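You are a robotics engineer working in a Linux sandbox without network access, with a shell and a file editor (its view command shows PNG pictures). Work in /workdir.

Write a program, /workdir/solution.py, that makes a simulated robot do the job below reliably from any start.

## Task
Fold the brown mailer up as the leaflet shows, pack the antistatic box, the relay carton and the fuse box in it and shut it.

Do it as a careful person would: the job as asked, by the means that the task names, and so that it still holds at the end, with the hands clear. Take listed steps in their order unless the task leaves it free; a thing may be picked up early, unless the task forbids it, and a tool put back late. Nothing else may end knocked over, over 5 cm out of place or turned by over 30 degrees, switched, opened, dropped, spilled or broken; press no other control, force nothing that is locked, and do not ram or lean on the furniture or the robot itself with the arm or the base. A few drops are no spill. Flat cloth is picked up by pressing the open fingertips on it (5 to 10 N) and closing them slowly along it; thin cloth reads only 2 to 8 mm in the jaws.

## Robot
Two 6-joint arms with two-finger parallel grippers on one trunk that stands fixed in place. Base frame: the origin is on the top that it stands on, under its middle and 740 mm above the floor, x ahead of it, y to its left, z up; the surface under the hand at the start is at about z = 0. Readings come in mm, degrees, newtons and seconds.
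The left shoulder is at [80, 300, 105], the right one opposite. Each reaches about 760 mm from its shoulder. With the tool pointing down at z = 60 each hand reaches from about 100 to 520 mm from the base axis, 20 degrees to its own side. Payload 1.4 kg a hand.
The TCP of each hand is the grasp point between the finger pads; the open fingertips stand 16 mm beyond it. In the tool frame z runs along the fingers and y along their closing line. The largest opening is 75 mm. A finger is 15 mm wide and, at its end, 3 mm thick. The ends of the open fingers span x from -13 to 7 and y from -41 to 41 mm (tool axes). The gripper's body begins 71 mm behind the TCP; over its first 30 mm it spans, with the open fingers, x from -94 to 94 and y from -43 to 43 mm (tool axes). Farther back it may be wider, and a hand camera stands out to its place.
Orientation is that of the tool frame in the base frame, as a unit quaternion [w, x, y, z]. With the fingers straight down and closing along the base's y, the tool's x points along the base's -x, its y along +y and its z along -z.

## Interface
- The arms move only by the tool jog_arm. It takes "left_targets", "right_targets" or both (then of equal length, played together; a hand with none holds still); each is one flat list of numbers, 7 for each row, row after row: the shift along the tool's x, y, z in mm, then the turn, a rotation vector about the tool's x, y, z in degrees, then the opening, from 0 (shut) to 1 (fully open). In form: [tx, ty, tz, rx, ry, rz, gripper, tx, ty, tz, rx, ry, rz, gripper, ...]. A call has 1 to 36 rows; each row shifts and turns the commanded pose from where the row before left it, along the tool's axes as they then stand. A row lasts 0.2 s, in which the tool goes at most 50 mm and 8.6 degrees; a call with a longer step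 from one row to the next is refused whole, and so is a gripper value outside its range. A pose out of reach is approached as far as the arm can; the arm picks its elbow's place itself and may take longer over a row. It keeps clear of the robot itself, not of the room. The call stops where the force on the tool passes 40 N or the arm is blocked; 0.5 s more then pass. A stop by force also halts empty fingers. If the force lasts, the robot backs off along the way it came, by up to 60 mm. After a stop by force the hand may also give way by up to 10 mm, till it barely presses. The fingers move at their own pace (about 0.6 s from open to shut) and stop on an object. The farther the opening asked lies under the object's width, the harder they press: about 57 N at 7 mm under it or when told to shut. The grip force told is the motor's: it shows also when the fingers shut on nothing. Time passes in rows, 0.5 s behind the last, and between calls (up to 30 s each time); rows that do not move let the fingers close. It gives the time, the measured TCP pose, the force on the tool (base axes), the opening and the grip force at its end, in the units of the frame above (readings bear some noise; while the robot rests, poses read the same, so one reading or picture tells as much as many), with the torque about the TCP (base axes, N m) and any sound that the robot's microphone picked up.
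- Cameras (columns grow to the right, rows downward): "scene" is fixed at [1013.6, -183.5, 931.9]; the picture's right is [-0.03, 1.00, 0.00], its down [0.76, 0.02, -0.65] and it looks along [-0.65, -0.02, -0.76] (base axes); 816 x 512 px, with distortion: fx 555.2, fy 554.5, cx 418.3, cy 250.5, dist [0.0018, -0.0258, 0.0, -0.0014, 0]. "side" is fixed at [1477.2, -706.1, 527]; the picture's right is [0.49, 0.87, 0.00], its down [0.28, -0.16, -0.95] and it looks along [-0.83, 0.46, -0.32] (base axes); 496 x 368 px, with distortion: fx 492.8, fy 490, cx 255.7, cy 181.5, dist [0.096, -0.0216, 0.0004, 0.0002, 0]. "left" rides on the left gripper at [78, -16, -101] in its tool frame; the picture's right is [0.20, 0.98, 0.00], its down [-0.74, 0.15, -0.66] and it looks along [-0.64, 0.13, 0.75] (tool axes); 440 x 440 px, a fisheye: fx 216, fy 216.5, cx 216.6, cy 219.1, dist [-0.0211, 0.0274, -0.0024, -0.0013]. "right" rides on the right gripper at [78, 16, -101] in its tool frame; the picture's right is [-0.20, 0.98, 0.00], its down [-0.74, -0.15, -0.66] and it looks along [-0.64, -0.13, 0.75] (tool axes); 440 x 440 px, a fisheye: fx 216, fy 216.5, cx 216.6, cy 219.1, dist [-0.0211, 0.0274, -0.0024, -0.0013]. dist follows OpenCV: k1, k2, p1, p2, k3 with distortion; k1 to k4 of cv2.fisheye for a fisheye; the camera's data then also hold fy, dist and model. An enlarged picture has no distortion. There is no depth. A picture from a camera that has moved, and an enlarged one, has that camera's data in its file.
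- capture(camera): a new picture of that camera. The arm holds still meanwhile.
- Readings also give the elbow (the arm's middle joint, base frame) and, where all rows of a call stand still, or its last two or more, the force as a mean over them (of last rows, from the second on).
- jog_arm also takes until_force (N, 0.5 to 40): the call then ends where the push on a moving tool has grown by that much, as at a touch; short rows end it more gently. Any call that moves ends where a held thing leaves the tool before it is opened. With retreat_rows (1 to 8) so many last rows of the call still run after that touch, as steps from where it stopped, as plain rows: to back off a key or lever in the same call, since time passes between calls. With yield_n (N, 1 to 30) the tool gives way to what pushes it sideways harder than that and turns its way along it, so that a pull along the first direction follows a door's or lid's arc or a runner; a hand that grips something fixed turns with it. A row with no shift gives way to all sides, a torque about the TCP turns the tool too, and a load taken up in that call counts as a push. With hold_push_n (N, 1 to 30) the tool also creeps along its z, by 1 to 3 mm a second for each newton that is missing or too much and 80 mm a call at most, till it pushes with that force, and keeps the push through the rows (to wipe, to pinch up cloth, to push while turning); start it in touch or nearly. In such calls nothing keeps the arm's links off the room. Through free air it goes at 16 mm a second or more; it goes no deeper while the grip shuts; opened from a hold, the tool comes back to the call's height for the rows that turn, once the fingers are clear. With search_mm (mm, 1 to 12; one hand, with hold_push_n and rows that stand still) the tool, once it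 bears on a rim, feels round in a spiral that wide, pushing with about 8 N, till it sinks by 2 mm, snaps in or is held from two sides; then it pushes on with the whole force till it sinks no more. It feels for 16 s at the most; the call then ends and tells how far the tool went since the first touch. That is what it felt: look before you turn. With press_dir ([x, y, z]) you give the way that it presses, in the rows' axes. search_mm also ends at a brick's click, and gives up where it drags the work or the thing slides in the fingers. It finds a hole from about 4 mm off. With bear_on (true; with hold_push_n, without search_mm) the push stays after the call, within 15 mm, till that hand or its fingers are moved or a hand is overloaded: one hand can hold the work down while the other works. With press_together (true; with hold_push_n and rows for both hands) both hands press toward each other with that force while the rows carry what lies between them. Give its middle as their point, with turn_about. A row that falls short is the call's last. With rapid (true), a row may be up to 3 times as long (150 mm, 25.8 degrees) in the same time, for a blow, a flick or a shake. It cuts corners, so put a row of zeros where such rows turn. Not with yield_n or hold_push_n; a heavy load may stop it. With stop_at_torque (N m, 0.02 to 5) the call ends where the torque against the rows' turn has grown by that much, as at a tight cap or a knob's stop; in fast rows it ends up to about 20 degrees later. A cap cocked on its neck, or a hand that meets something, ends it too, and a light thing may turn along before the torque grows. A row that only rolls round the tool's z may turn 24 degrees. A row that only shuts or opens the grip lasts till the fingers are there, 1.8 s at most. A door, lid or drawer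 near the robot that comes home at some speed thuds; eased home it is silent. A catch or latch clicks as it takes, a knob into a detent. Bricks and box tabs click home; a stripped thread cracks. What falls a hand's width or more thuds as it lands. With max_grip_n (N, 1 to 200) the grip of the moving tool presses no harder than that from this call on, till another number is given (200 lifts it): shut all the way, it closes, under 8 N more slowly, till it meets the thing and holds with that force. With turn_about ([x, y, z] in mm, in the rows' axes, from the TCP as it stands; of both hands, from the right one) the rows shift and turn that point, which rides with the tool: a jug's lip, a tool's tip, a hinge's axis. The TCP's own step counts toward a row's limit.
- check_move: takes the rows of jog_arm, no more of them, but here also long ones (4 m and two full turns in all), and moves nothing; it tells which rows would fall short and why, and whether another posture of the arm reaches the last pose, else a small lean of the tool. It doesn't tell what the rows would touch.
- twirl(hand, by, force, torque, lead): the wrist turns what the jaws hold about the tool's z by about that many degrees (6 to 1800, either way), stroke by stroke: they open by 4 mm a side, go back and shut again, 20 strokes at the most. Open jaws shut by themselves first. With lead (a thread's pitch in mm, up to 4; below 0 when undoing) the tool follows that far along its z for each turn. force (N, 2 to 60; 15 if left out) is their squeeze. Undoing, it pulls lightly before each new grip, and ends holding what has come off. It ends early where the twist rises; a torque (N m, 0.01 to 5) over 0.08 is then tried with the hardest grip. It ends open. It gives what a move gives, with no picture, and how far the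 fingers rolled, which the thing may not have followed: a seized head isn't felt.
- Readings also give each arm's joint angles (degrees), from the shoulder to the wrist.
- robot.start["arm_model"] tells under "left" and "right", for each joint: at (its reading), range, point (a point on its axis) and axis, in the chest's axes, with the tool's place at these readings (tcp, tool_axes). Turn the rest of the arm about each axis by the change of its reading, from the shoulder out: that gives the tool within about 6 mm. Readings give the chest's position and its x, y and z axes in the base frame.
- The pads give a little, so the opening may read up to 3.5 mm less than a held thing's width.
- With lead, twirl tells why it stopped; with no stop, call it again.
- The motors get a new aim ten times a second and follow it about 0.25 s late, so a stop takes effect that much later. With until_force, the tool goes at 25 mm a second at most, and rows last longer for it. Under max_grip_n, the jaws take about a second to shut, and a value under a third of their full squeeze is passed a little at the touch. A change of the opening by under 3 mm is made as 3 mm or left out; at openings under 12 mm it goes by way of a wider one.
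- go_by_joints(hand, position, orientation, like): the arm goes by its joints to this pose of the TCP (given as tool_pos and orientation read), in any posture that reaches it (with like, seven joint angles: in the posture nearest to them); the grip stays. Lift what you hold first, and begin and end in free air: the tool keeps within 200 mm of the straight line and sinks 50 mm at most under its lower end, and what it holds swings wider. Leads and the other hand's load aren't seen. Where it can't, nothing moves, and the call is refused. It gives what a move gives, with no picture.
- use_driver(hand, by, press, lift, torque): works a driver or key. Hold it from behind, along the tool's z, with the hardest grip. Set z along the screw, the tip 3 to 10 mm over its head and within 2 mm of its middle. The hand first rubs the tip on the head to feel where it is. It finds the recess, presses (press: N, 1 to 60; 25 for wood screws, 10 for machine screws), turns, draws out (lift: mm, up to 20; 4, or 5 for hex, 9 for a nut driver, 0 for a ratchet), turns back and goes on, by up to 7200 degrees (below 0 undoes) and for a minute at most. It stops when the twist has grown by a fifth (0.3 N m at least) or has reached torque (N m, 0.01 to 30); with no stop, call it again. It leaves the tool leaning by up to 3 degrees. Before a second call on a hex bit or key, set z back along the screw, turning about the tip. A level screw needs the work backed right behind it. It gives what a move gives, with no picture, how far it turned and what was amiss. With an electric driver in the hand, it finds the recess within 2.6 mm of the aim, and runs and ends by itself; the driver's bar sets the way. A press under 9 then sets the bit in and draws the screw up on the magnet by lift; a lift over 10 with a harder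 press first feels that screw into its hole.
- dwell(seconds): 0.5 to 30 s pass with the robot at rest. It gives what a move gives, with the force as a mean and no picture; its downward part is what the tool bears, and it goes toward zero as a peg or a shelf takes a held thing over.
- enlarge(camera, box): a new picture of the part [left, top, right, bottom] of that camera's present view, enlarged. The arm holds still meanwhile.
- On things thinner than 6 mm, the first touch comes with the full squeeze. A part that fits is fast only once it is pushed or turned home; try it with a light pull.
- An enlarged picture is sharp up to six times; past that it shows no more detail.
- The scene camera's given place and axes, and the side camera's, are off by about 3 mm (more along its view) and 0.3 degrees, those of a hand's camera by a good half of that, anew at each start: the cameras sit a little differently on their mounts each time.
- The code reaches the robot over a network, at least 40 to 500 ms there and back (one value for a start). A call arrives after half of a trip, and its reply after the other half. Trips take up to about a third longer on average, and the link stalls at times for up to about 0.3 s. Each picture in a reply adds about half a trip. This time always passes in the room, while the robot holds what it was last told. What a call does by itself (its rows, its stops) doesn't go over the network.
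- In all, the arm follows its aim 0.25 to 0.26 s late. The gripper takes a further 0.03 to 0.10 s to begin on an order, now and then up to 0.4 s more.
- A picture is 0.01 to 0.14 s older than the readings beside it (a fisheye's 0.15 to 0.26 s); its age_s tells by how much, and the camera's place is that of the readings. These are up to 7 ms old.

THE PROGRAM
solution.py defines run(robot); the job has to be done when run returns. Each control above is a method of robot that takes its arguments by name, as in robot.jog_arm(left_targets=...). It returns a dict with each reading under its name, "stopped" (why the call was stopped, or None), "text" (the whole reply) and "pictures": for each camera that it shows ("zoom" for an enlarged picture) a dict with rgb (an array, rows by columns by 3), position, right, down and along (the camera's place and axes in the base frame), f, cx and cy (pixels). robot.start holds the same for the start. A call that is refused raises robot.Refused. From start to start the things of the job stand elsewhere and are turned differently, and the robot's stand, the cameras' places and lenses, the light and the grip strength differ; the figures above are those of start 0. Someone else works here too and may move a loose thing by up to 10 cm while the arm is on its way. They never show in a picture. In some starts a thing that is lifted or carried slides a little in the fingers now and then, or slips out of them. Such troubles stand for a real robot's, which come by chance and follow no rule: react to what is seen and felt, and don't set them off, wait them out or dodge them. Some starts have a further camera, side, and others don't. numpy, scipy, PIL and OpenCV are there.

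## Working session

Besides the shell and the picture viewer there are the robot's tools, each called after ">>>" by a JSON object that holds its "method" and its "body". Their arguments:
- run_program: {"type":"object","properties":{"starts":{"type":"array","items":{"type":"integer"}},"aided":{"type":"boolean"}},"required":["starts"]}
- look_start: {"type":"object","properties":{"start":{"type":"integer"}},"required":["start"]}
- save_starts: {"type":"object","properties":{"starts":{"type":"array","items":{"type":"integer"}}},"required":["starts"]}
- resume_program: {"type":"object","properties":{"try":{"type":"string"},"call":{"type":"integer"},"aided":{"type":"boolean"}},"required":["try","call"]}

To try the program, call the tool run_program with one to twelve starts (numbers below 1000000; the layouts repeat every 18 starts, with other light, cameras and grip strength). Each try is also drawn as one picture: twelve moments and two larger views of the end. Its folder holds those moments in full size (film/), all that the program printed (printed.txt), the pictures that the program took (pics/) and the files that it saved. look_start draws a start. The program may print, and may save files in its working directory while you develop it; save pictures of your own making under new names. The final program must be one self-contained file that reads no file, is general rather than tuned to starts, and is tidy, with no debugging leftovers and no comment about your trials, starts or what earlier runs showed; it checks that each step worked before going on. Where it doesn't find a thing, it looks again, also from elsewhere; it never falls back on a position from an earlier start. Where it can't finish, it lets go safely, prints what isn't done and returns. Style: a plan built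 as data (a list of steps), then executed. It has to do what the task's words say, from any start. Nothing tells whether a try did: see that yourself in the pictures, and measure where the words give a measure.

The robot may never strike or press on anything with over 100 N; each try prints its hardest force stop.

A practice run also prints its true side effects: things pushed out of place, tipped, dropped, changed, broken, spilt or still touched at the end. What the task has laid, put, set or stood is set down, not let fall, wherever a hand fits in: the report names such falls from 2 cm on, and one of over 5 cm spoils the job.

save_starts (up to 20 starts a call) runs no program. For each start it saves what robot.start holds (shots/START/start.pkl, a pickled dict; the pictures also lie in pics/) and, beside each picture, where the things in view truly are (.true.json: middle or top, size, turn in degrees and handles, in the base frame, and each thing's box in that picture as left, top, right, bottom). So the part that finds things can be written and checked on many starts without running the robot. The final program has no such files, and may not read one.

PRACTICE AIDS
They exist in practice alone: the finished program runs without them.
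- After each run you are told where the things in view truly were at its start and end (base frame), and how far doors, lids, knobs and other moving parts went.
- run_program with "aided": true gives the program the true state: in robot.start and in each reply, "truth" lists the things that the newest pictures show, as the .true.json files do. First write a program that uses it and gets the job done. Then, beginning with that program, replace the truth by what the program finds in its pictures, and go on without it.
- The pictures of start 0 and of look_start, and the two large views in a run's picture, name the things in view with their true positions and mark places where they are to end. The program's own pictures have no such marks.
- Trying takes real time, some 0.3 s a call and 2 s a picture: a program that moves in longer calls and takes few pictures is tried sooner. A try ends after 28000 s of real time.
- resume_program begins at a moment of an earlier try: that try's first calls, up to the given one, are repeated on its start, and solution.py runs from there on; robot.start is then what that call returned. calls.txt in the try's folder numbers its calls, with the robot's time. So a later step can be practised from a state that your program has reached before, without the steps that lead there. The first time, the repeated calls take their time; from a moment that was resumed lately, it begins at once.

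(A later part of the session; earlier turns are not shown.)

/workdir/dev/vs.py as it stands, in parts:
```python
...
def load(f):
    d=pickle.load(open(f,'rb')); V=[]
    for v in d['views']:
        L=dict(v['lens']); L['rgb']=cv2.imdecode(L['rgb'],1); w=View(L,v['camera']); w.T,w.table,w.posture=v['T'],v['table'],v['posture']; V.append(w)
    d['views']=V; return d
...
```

```bash
cd /workdir; awk '/^#12/,/^FAILED/' runs/062_start5/out.txt | cut -c1-170 | head -42; echo; awk '/^#12/,/^#13/' runs/062_start13/out.txt | cut -c1-170 | head -12;  awk '/^#16/,/^#17/' runs/062_start13/out.txt | cut -c1-170 | head -12
```

```text
#12 roll a side wall over and lock it c278 t=460
   . in c283 l(224,-6,19) e(6,-0,-2) o0.0 g37 O+=5 t+=12 I+=11 (0.0,0.0,-0.0)
   . raised c284 l(89,-7,104) e(2,-1,-2) o0.0 g37 BE+=98 FE+=95 O+=91 t+=14 I+=11 (-2.0,-0.1,-0.0)
   . again c290 l(106,-6,70) e(5,0,-1) o31.9 g0 F113.7,-5.2,56.1/98.7,-5.9,84.2 BE+=108 FE+=101 O+=92 t+=12 I+=7 (-2.0,-0.1,-0.0)
   . over 86 c291 l(107,-6,70) e(-1,0,-1) o31.9 g0 F114.8,-5.7,55.4/99.8,-5.8,83.6 BE+=108 FE+=101 O+=93 t+=11 I+=7 (-2.0,-0.1,-0.0)
   . over 80 c292 l(105,-6,69) e(-0,0,2) o32.1 g1 F115.5,-5.8,57.4/93.8,-6.1,81.1 BE+=120 FE+=106 O+=94 t+=24 I+=10 (-2.0,-0.1,-0.0)
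   . over 71 c293 l(101,-6,62) e(-3,-0,1) o32.3 g2 F113.7,-6.3,53.0/87.3,-6.3,71.6 BE+=117 FE+=105 O+=93 t+=62 I+=10 (-2.0,-0.1,-0.0)
   . over 60 c294 l(101,-6,62) e(-3,-0,10) o32.3 g2 F115.6,-6.4,54.6/87.3,-6.3,70.2 BE+=117 FE+=105 O+=93 t+=62 I+=13 (-2.0,-0.1,-0.0)
   . over 45 c295 l(102,-6,65) e(1,-0,24) o31.9 g0 F117.2,-6.1,60.7/86.5,-6.2,69.4 BE+=117 FE+=104 O+=93 t+=60 I+=25 (-2.0,-0.1,-0.0)
   . over 71 c297 l(104,-7,60) e(-3,-1,-1) o32.3 g2 F116.7,-6.7,50.8/90.3,-6.5,69.4 BE+=93 FE+=98 O+=91 t+=66 I+=19 (-2.0,-0.1,-0.0)
   . over 60 c298 l(104,-7,60) e(-4,-1,8) o32.3 g2 F118.6,-6.6,52.7/90.2,-6.5,68.2 BE+=94 FE+=99 O+=91 t+=68 I+=22 (-2.0,-0.1,-0.0)
   . over 45 c299 l(103,-6,63) e(-2,-0,22) o31.9 g0 F118.3,-6.3,58.7/87.7,-6.4,67.7 BE+=105 FE+=101 O+=92 t+=68 I+=23 (-2.0,-0.1,-0.0)
   . over 71 c301 l(106,-6,60) e(-4,-0,-1) o32.3 g2 F118.8,-6.6,50.8/92.4,-6.3,69.5 BE+=90 FE+=93 O+=89 t+=69 I+=18 (-2.0,-0.1,-0.0)
   . over 60 c302 l(104,-6,58) e(-7,-0,6) o32.3 g2 F118.2,-6.4,50.6/90.0,-6.3,66.4 F=82 BE+=94 FE+=97 O+=91 t+=74 I+=22 (-2.0,-0.1,-0.0)
   . over 45 c303 l(104,-6,61) e(-4,-0,21) o31.9 g0 F118.9,-6.2,56.9/88.3,-6.3,66.0 F=82 BE+=100 FE+=99 O+=92 t+=74 I+=23 (-2.0,-0.1,-0.0)
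roll a side wall over and lock it: the inner wall doesn't go down
 look17 t=517 M=(356,-59,85) moved(-17.7,8.8,-1.0) O+=49 t+=40 I+=9 FE+=80 BE+=80
  NOTE c322 stopped in row 7 (right hand): the force on the tool passed its limit at 41 N (the readings are from after the stop); the commanded pose is now the measured o
roll a side wall over and lock it: the arm stopped: stopped in row 7 (right hand): the force on the tool passed its limit at 41 N (the readings are from after the stop); 
 look18 t=539 M=(359,-59,85) moved(0.3,-3.0,-0.0) O+=48 t+=40 I+=9 FE+=80 BE+=80
   . again c346 l(101,-4,70) e(-0,2,-0) o31.9 g0 F108.5,-3.9,56.2/93.8,-4.4,84.5 BE+=91 FE+=92 O+=90 (0.1,-1.0,-0.0)
   . over 86 c347 l(101,-4,68) e(-2,2,-2) o32.1 g1 F108.8,-4.0,54.0/93.6,-4.0,82.3 BE+=90 FE+=92 O+=90 (0.1,-1.0,-0.0)
   . over 80 c348 l(98,-4,61) e(-2,2,-6) o32.1 g1 F109.0,-4.1,49.7/86.9,-4.1,73.1 BE+=96 FE+=96 O+=91 t+=64 I+=15 (0.1,-1.0,-0.0)
   . over 71 c349 l(100,-4,59) e(1,2,-2) o32.1 g1 F112.8,-3.8,49.6/86.3,-4.1,67.7 BE+=98 FE+=98 O+=91 t+=71 I+=24 (0.1,-1.0,-0.0)
   . over 60 c350 l(101,-4,58) e(0,2,6) o32.1 g1 F114.9,-4.0,50.9/86.5,-4.3,65.8 BE+=98 FE+=98 O+=91 t+=72 I+=26 (0.1,-1.0,-0.0)
   . over 45 c351 l(94,-5,43) e(-3,1,2) o32.3 g2 F109.8,-4.8,39.0/78.6,-4.7,47.3 B=83 BE+=94 FE+=93 O+=90 t+=75 I+=60 (0.1,-1.0,-0.0)
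   . in c352 l(94,-5,18) e(-8,1,-2) o32.5 g2 F110.0,-5.2,19.3/77.6,-5.2,16.9 B=83 BE+=93 FE+=93 O+=91 t+=76 I+=82 (0.1,-1.0,-0.0)
  NOTE c353 stopped in row 1 (right hand): the force on the tool passed its limit at 40 N (the readings are from after the stop); the commanded pose is now the measured o
roll a side wall over and lock it: the arm stopped: stopped in row 1 (right hand): the force on the tool passed its limit at 40 N (the readings are from after the stop); 
 look19 t=578 M=(359,-62,85) moved(-3.0,-0.3,-0.0) O+=52 t+=43 I+=59 FE+=82 BE+=82
   . again c376 l(101,-4,64) e(-1,2,-7) o31.9 g0 F108.4,-3.7,49.7/92.8,-4.1,77.6 BE+=90 FE+=90 O+=90 (0.0,0.0,-0.0)
   . over 86 c377 l(101,-3,62) e(-2,3,-8) o31.9 g0 F109.0,-3.2,48.6/93.1,-3.2,76.3 BE+=90 FE+=90 O+=90 (0.0,0.0,-0.0)
   . over 80 c378 l(98,-4,53) e(-1,2,-14) o32.1 g1 F109.3,-4.1,42.1/86.4,-4.1,64.6 BE+=90 FE+=90 O+=90 t+=50 I+=67 (0.0,0.0,-0.0)
   . over 71 c379 l(98,-3,37) e(0,3,-24) o32.1 g0 F111.7,-3.3,28.7/84.2,-3.2,45.3 BE+=89 FE+=89 O+=88 t+=59 I+=86 (0.0,0.0,-0.0)
   . over 60 c380 l(103,-4,26) e(4,2,-26) o32.1 g0 F117.5,-4.0,20.2/87.9,-4.1,32.8 BE+=89 FE+=89 O+=89 t+=63 I+=94 (0.0,0.0,-0.0)
   . over 45 c381 l(95,-4,20) e(-3,2,-20) o32.1 g1 F110.5,-4.2,16.9/79.1,-4.0,23.7 BE+=89 FE+=89 O+=89 t+=62 I+=93 (0.0,0.0,-0.0)
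   . in c382 l(97,-6,11) e(-6,-0,-8) o31.9 g0 F112.6,-6.1,13.1/80.9,-6.3,9.8 BE+=91 FE+=91 O+=90 t+=63 I+=99 (0.0,0.0,-0.0)
   . shut c384 l(105,-9,14) e(-1,-3,-12) o8.4 g48 BE+=90 FE+=90 O+=90 t+=60 I+=119 (-2.8,-2.3,-0.0)
   . down c386 l(105,-10,9) e(-1,-4,-3) o8.8 g18 BE+=90 FE+=90 O+=90 t+=63 I+=117 (-2.8,-2.3,-0.0)
   . top c394 l(105,-6,69) e(1,-0,-2) o0.0 g40 I+=73 (-2.9,-1.3,-0.0)
   . top c395 l(106,-5,66) e(1,1,-5) o0.0 g40 I+=74 (-2.9,-1.3,-0.0)
 look20 t=633 M=(360,-65,85) moved(-2.9,-1.3,-0.0) O+=51 t+=42 I+=70 FE+=82 BE+=82

#12 roll a side wall over and lock it c257 t=473
   . in c264 l(233,-5,14) e(15,1,-7) o0.0 g39 t+=8 I+=8 (0.0,0.0,-0.0)
   . raised c265 l(88,-8,109) e(2,-2,3) o0.0 g39 FE+=90 O+=90 t+=12 I+=9 BE+=90 (0.0,0.0,-0.0)
   . again c271 l(103,-5,72) e(2,1,2) o32.0 g0 F110.8,-5.3,58.2/95.9,-5.6,86.6 FE+=90 O+=90 t+=14 I+=8 BE+=90 (0.0,0.0,-0.0)
   . over 86 c272 l(104,-6,72) e(-1,0,2) o32.0 g0 F112.0,-5.7,58.0/97.0,-5.8,86.3 FE+=90 O+=90 t+=13 I+=8 BE+=90 (0.0,0.0,-0.0)
   . over 80 c273 l(100,-6,70) e(-2,0,3) o32.2 g1 F110.8,-5.9,58.6/89.0,-5.8,82.3 FE+=94 O+=91 t+=32 I+=12 BE+=94 (0.0,0.0,-0.0)
   . over 71 c274 l(97,-7,62) e(-4,-1,1) o32.2 g2 F109.8,-7.4,52.3/83.6,-7.0,71.0 FE+=92 O+=90 t+=68 I+=13 BE+=92 (0.0,0.0,-0.0)
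   . over 60 c275 l(97,-7,58) e(-5,-1,5) o32.2 g2 F111.2,-7.0,49.9/82.8,-6.8,65.1 FE+=92 O+=90 t+=77 I+=26 BE+=93 (0.0,0.0,-0.0)
   . over 45 c276 l(89,-7,41) e(-9,-1,0) o32.2 g1 F104.9,-7.5,36.5/73.9,-7.3,45.1 FE+=90 O+=90 t+=98 I+=36 B=86 BE+=90 (0.0,0.0,-0.0)
   . in c277 l(89,-8,19) e(-13,-2,-1) o32.2 g2 F105.2,-7.8,20.0/73.0,-7.8,17.9 F=86 FE+=90 O+=90 t+=99 I+=58 B=86 BE+=90 (0.0,0.0,-0.0)
   . shut c279 l(100,-9,20) e(-5,-3,-6) o8.3 g51 FE+=90 O+=90 t+=64 I+=116 B=86 BE+=90 (-2.0,-1.0,-0.0)
  NOTE c281 heard: click, click
#16 roll a side wall over and lock it c350 t=631
   . in c358 r(219,-5,22) e(1,1,1) o0.0 g40 I-=23 t-=6 O-=6 (0.0,0.0,-0.0)
   . raised c359 r(88,-6,106) e(2,0,0) o0.0 g40 FE-=90 I-=27 BE-=90 t-=9 O-=90 (0.0,0.0,-0.0)
   . again c365 r(110,-5,72) e(9,1,1) o31.7 g0 F117.4,-5.0,57.8/102.3,-5.6,85.6 FE-=90 I-=25 BE-=90 t-=12 O-=90 B=87 (0.0,0.0,-0.0)
   . over 86 c366 r(113,-6,72) e(1,0,1) o32.2 g0 F120.2,-5.8,57.5/104.9,-5.6,85.9 FE-=90 I-=23 BE-=90 t-=7 O-=90 B=87 (0.0,0.0,-0.0)
   . over 80 c367 r(110,-6,71) e(1,-0,3) o32.2 g1 F120.5,-6.3,58.7/98.8,-6.4,82.4 FE-=90 I-=31 BE-=90 t-=22 O-=90 B=87 (0.0,0.0,-0.0)
   . over 71 c368 r(105,-7,59) e(-2,-1,-2) o32.2 g1 F118.4,-6.8,49.8/92.1,-6.5,68.3 FE-=90 I-=30 BE-=90 t-=76 O-=90 B=87 (0.0,0.0,-0.0)
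   . over 60 c369 r(104,-6,49) e(-5,0,-3) o32.2 g2 F118.4,-6.0,41.6/89.9,-5.8,56.5 FE-=90 I-=33 BE-=90 t-=99 O-=90 B=87 (0.0,0.0,-0.0)
   . over 45 c370 r(97,-6,39) e(-8,-0,-2) o32.2 g1 F112.6,-6.0,34.7/81.7,-6.0,43.5 FE-=90 I-=41 BE-=90 t-=99 O-=90 B=87 (0.0,0.0,-0.0)
   . in c371 r(96,-6,18) e(-14,-0,-2) o32.2 g1 F111.9,-6.4,19.0/79.7,-6.6,17.4 FE-=90 I-=59 BE-=90 t-=98 O-=89 B=87 (0.0,0.0,-0.0)
   . shut c373 r(107,-7,20) e(1,-1,-6) o8.5 g48 FE-=90 I-=112 BE-=90 t-=68 O-=90 B=87 (0.0,0.0,-0.0)
  NOTE c375 heard: click, click
```

```bash
cd /workdir/dev; cat > t23.py <<'EOF'
import pickle,glob,sys
sys.path.insert(0,'/workdir/src')
for r in sys.argv[1:]:
    o=[]
    for f in sorted(glob.glob(f'/workdir/runs/{r}/look*.pkl')):
        d=pickle.load(open(f,'rb'))
        if d['kind']=='look' and d['A'].get('back',0)>30: o.append(f"{d['step'].split()[0]}{d['step'].split()[2][:2]}:"+'/'.join(f"{d['A'].get(c,0):.0f}" for c in('back','lid','front')))
    print(r,' '.join(o))
EOF
python t23.py 062_start13 062_start5 062_start1 060_start3; cd ..;  awk '/^#7/,/^#8/' runs/062_start5/out.txt | cut -c1-150 | tail -6;  awk '/^#9/,/^#11/' runs/062_start5/out.txt | cut -c1-150;  awk '/^#4/,/^#5/' runs/062_start5/out.txt | cut -c1-150
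```

```text
062_start13 raiseba:83/-23/0 drawma:83/-21/0 pryth:82/-21/0 pryth:82/-22/10 raisefr:83/-22/92 pushma:83/-22/92 foldba:82/-21/91 foldfr:82/-21/83 rollsi:88/-23/88 foldba:91/-23/88 foldfr:91/-23/89 prya:91/-23/89 rollsi:89/-22/89 packan:89/-22/89 packre:89/-22/89 packfu:89/-22/89 creaseli:90/-17/89 creaseli:90/-18/89 creaseli:90/-17/89 creaseli:90/-18/89 creaseli:90/-17/89
062_start5 raiseba:82/-18/0 drawma:82/-18/0 pryth:82/-18/12 raisefr:82/-17/87 pushma:82/-17/87 foldba:82/-17/86 foldfr:82/-17/78 rollsi:82/-17/82 rollsi:79/-17/82 rollsi:83/-17/84 rollsi:84/-17/84
062_start1 raiseba:77/-20/0 drawma:77/-18/0 pryth:82/-18/10 raisefr:82/-19/13 raisefr:82/-19/90 pushma:82/-19/90 foldba:82/-19/89 foldfr:82/-19/82 prya:82/-19/82 rollsi:88/-20/88 foldba:91/-20/88 foldfr:91/-20/89 prya:91/-20/89 rollsi:88/-21/88 rollsi:88/-21/88 rollsi:88/-21/88 rollsi:88/-21/88
060_start3 raiseba:78/-20/0 drawma:78/-19/0 pryth:82/-19/7 pryth:82/-19/8 raisefr:82/-19/8 raisefr:82/-19/90 pushma:82/-19/90 foldba:92/-20/90 foldba:82/-20/90 foldfr:82/-20/83 prya:82/-20/83 rollsi:84/-19/84 foldba:91/-19/84 foldfr:91/-19/84 prya:91/-19/84 rollsi:85/-19/84 packan:85/-19/85 packre:85/-19/85 packfu:85/-19/85 creaseli:91/-12/88 creaseli:91/-12/88 creaseli:91/-12/88 creaseli:91/-12/88 creaseli:90/-17/88
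   . front 81 c215 r(30,-78,59) e(2,-2,1) o0.0 g38 F=85 (0.0,1.0,0.0)
   . front 99 c216 r(29,-55,52) e(1,3,-5) o0.0 g38 F=107 (0.0,1.0,0.0)
   . front 126 c217 r(29,-33,40) e(1,1,-6) o0.0 g38 F=135 (0.0,1.0,0.0)
   . press c218 r(31,-27,20) e(3,-9,-7) o0.0 g38 FE-=-43 F=151 FE+=-43 (0.0,1.0,0.0)
 look13 t=378 M=(298,-33,92) moved(0.0,1.0,0.0) F=87 FE+=-22 FE-=-22
#8 push the mailer out c226 t=378
#9 fold a back ear in c238 t=398
   . back ear 5 c245 l(160,78,27) e(9,5,-3) o0.0 g36 BE+=-9 (-6.0,-7.0,-4.0)
   . back ear 50 c246 l(141,34,35) e(1,-7,-1) o0.0 g36 BE+=43 (-6.0,-7.0,-4.0)
   . back ear 110 c247 l(95,27,40) e(0,1,0) o0.0 g35 BE+=103 (-6.0,-7.0,-4.0)
   . back ear 145 c248 l(72,41,35) e(1,1,-2) o0.0 g36 BE+=158 (-6.0,-7.0,-4.0)
 look15 t=429 M=(366,-42,86) moved(-6.0,-7.0,-4.0) BE+=80
#10 fold a front ear in c258 t=429
   . front ear 5 c265 l(148,-65,34) e(-4,7,-3) o0.0 g26 FE+=12 (0.0,0.0,-0.0)
   . front ear 50 c266 l(139,-38,37) e(-0,0,-2) o0.0 g27 F=91 FE+=46 (0.0,0.0,-0.0)
   . front ear 110 c267 l(95,-26,40) e(-1,-2,-1) o0.0 g26 FE+=108 (0.0,0.0,-0.0)
   . front ear 145 c268 l(69,-41,43) e(-2,-3,3) o0.0 g27 F=78 FE+=141 (0.0,0.0,-0.0)
 look16 t=460 M=(366,-42,86) moved(0.0,0.0,-0.0) FE+=71
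#11 pry up a side panel c278 t=460
#4 raise the back wall c143 t=221
   . pinch c151 l(110,197,24) e(-3,-1,-0) o2.1 g52 W+=54 (0.0,0.0,0.0)
   . roll 45 c152 l(121,148,101) e(1,-1,-4) o2.1 g52 B=31 L=14 W+=33 (1.3,-6.2,-2.0)
   . roll 90 c153 l(127,66,132) e(3,2,-2) o2.1 g52 B=31 L=12 W+=5 (2.2,-6.3,-2.0)
   . roll 135 c154 l(125,-24,108) e(2,-1,10) o2.1 g52 t-=4 O-=-4 B=31 L=12 W+=-9 (1.3,-6.2,-2.0)
   . roll 170 c155 l(120,-60,62) e(-1,2,26) o2.1 g52 BE-=-6 B=31 L=12 BE+=-6 W+=-19 (1.3,-6.2,-2.0)
   . press c156 l(123,-62,44) e(1,-1,8) o2.3 g52 BE-=-26 B=31 L=12 BE+=-26 W+=-21 (2.6,-3.3,-1.0)
   . press c157 l(123,-63,36) e(2,-2,1) o2.5 g52 BE-=-40 B=31 L=12 BE+=-40 W+=-22 (2.6,-3.3,-1.0)
   . press c158 l(126,-61,23) e(4,0,-13) o2.5 g52 BE-=-74 B=31 L=12 BE+=-74 W+=-24 (3.1,0.6,0.0)
   . back 120 10 c160 l(129,-13,116) e(5,-7,5) o2.1 g52 BE-=-38 B=31 L=11 BE+=-38 W+=-6 (10.6,-4.3,-2.0)
   . back 100 0 c161 l(129,40,139) e(5,-3,8) o2.1 g52 BE-=-38 B=31 L=5 BE+=-38 W+=-1 (10.6,-4.3,-2.0)
   . back 90 -20 c162 l(128,84,137) e(5,2,6) o2.1 g52 BE-=-38 B=31 L=-12 BE+=-38 W+=14 (9.7,-3.2,-1.0)
   . back 90 -40 c163 l(126,111,131) e(4,12,6) o2.1 g52 BE-=-39 t-=4 O-=-4 B=75 L=-21 BE+=-38 W+=25 (8.1,0.0,0.0)
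   . back 90 -60 c164 l(121,129,120) e(4,16,4) o2.1 g52 BE-=-39 t-=4 O-=-4 B=76 L=-42 BE+=-38 W+=40 (7.3,2.1,0.0)
   . back 85 -30 c165 l(125,106,129) e(2,5,2) o2.1 g52 BE-=-38 B=82 L=-26 BE+=-38 W+=22 (7.4,3.1,1.0)
 look10 t=286 M=(378,-62,98) moved(7.4,3.1,1.0) B=82 L=-18 BE+=-38 W+=6 BE-=-38
#5 draw the mailer near c174 t=286
```

```bash
cd /workdir; awk '/^#15/,/^FAILED/' runs/062_start1/out.txt | cut -c1-170 | head -22; grep -h -A1 '\. in c' runs/06[0-2]_start*/out.txt | grep -B1 raised | cut -c1-120; grep -h -B1 'pry [0-9]* c\|look.*I[+-]=' runs/062_start1/out.txt | tail -12 | cut -c1-150
```

```text
#15 pry up a side panel c371 t=645
   . pry down c374 l(225,-34,-1) e(1,1,-2) o74.5 g0 F261.9,-34.0,-2.3/187.5,-34.0,-0.1  (0.0,0.0,0.0)
   . pry shut c375 l(225,-34,-1) e(2,1,-2) o64.2 g10 F257.1,-34.1,-2.3/192.9,-34.0,-0.1  (5.0,0.0,0.0)
   . pry 10 c376 l(222,-34,6) e(-2,-0,-2) o64.2 g8 F253.8,-34.3,11.4/190.4,-33.9,1.3 I+=10 (5.0,0.0,0.0)
   . pry 40 c377 l(212,-34,23) e(-5,0,-1) o64.2 g8 F236.7,-33.8,43.4/186.7,-33.6,3.2 FE+=76 I+=39 (5.0,0.0,0.0)
 look21 t=669 M=(362,34,90) moved(4.0,0.0,0.0) I+=14
#16 roll a side wall over and lock it c384 t=669
   . in c392 l(232,-9,18) e(15,-3,-2) o0.0 g40 t+=4 I+=23 (0.0,0.0,0.0)
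   . raised c393 l(84,-5,109) e(-3,1,3) o0.0 g41 O+=5 t+=4 B=88 I+=23 (0.0,0.0,0.0)
   . again c399 l(98,-6,74) e(-3,0,4) o31.9 g0 F105.4,-6.0,60.1/90.6,-6.0,88.4 O+=5 t+=13 B=88 (0.0,0.0,0.0)
   . over 86 c400 l(97,-4,71) e(-5,2,1) o31.9 g0 F104.6,-3.8,57.0/89.6,-3.3,85.1 O+=5 t+=13 B=88 (0.0,0.0,0.0)
   . over 80 c401 l(95,-2,61) e(-3,4,-6) o31.9 g0 F106.6,-2.2,49.7/84.4,-2.2,72.6 O+=5 t+=13 B=88 (0.0,0.0,0.0)
   . over 71 c402 l(96,-1,54) e(-1,5,-7) o31.9 g0 F109.7,-0.8,45.1/83.0,-0.7,62.5 O+=4 t+=13 B=88 (0.0,0.0,0.0)
   . over 60 c403 l(97,-1,50) e(-1,5,-2) o31.5 g0 F111.6,-1.0,43.1/83.4,-1.2,57.0 O+=3 t+=13 B=88 (0.0,0.0,0.0)
   . over 45 c404 l(96,-1,45) e(2,5,4) o31.9 g0 F112.0,-0.5,41.4/81.0,-1.0,48.7 t+=13 (0.0,0.0,0.0)
   . in c405 l(87,-2,18) e(-14,4,-1) o31.9 g0 F102.5,-1.9,19.5/70.7,-2.0,17.2 FE+=56 t+=13 (0.0,0.0,0.0)
   . shut c407 l(102,-7,28) e(-3,-1,2) o0.0 g40 FE+=54 t+=13 (0.0,0.0,0.0)
   . down c411 l(106,-18,8) e(1,-12,-4) o0.0 g40 F=84 FE+=14 O+=4 t+=14 (0.0,0.0,0.0)
   . top c417 l(112,-9,27) e(6,-3,-44) o0.0 g40 FE+=13 t+=14 (0.0,0.0,0.0)
   . top c418 l(114,-10,17) e(8,-4,-54) o0.0 g41 FE+=14 t+=14 (0.0,0.0,0.0)
 look22 t=740 M=(362,34,90) moved(0.0,0.0,0.0) O+=3 t+=14 I+=13 FE+=14 BE+=75
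   . in c435 l(217,-6,22) e(-1,-0,2) o0.0 g40 t+=17 (0.0,0.0,0.0)
   . in c298 r(229,-7,17) e(11,-1,-4) o0.0 g39 t-=5 I-=20 (0.0,0.0,-0.0)
   . raised c299 r(84,-8,113) e(-2,-2,7) o0.0 g39 BE-=88 O-=82 FE-=88 t-=17 I-=27 (0.0,0.0,-0.0)
--
   . in c384 l(220,-8,23) e(2,-2,2) o0.0 g39 O+=4 t+=6 I+=23 (0.0,0.0,-0.0)
   . raised c385 l(86,-7,110) e(-0,-1,4) o0.0 g40 O+=89 t+=8 I+=25 FE+=89 B=84 t-=54 I-=92 (0.0,0.0,-0.0)
--
   . in c329 l(226,-7,16) e(8,-1,-5) o0.0 g27 O+=7 t+=9 I+=8 (0.0,0.0,0.0)
   . raised c330 l(90,-9,102) e(4,-3,-4) o0.0 g27 BE+=101 FE+=96 O+=92 t+=13 I+=11 (-1.0,-0.1,0.0)
--
   . in c296 r(237,-8,13) e(19,-2,-8) o0.0 g35 t-=3 I-=17 (0.0,0.0,1.0)
   . raised c297 r(88,-7,108) e(2,-1,2) o0.0 g34 FE-=90 O-=90 t-=8 I-=22 BE-=90 (0.0,0.0,1.0)
--
   . in c392 l(232,-9,18) e(15,-3,-2) o0.0 g40 t+=4 I+=23 (0.0,0.0,0.0)
   . raised c393 l(84,-5,109) e(-3,1,3) o0.0 g41 O+=5 t+=4 B=88 I+=23 (0.0,0.0,0.0)
--
   . in c435 l(217,-6,22) e(-1,-0,2) o0.0 g40 t+=17 (0.0,0.0,0.0)
   . raised c436 l(84,-6,106) e(-2,0,0) o0.0 g40 t+=17 (0.0,0.0,0.0)
--
   . in c479 l(217,-7,24) e(-1,-1,3) o0.0 g35 t+=17 I+=15 (0.0,0.0,0.0)
   . raised c480 l(84,-4,107) e(-3,2,1) o0.0 g35 t+=17 I+=15 (0.0,0.0,0.0)
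--
   . in c521 l(214,-6,24) e(-4,0,3) o0.0 g37 FE+=16 t+=18 I+=16 (0.0,0.0,0.0)
   . raised c522 l(82,-6,109) e(-4,0,3) o0.0 g37 FE+=16 t+=18 I+=16 (0.0,0.0,0.0)
--
   . in c264 l(233,-5,14) e(15,1,-7) o0.0 g39 t+=8 I+=8 (0.0,0.0,-0.0)
   . raised c265 l(88,-8,109) e(2,-2,3) o0.0 g39 FE+=90 O+=90 t+=12 I+=9 BE+=90 (0.0,0.0,-0.0)
--
   . in c358 r(219,-5,22) e(1,1,1) o0.0 g40 I-=23 t-=6 O-=6 (0.0,0.0,-0.0)
   . raised c359 r(88,-6,106) e(2,0,0) o0.0 g40 FE-=90 I-=27 BE-=90 t-=9 O-=90 (0.0,0.0,-0.0)
--
   . in c283 l(224,-6,19) e(6,-0,-2) o0.0 g37 O+=5 t+=12 I+=11 (0.0,0.0,-0.0)
   . raised c284 l(89,-7,104) e(2,-1,-2) o0.0 g37 BE+=98 FE+=95 O+=91 t+=14 I+=11 (-2.0,-0.1,-0.0)
--
   . top c418 l(114,-10,17) e(8,-4,-54) o0.0 g41 FE+=14 t+=14 (0.0,0.0,0.0)
 look22 t=740 M=(362,34,90) moved(0.0,0.0,0.0) O+=3 t+=14 I+=13 FE+=14 BE+=75
--
   . top c462 l(116,-12,17) e(6,-6,-54) o0.0 g40  (1.0,-0.0,0.0)
 look23 t=810 M=(362,35,90) moved(1.0,-0.0,0.0) O+=3 t+=14 I+=12 FE+=12 BE+=75
--
   . top c505 l(118,-10,16) e(8,-4,-55) o0.0 g40  (0.0,-1.0,0.0)
 look24 t=880 M=(363,35,90) moved(0.0,-1.0,0.0) O+=3 t+=14 I+=12 FE+=13 BE+=75
--
   . top c547 l(112,-12,17) e(7,-6,-54) o0.0 g40  (0.0,0.0,0.0)
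 look25 t=950 M=(363,35,90) moved(0.0,0.0,0.0) O+=3 t+=16 I+=14 FE+=13 BE+=75
```

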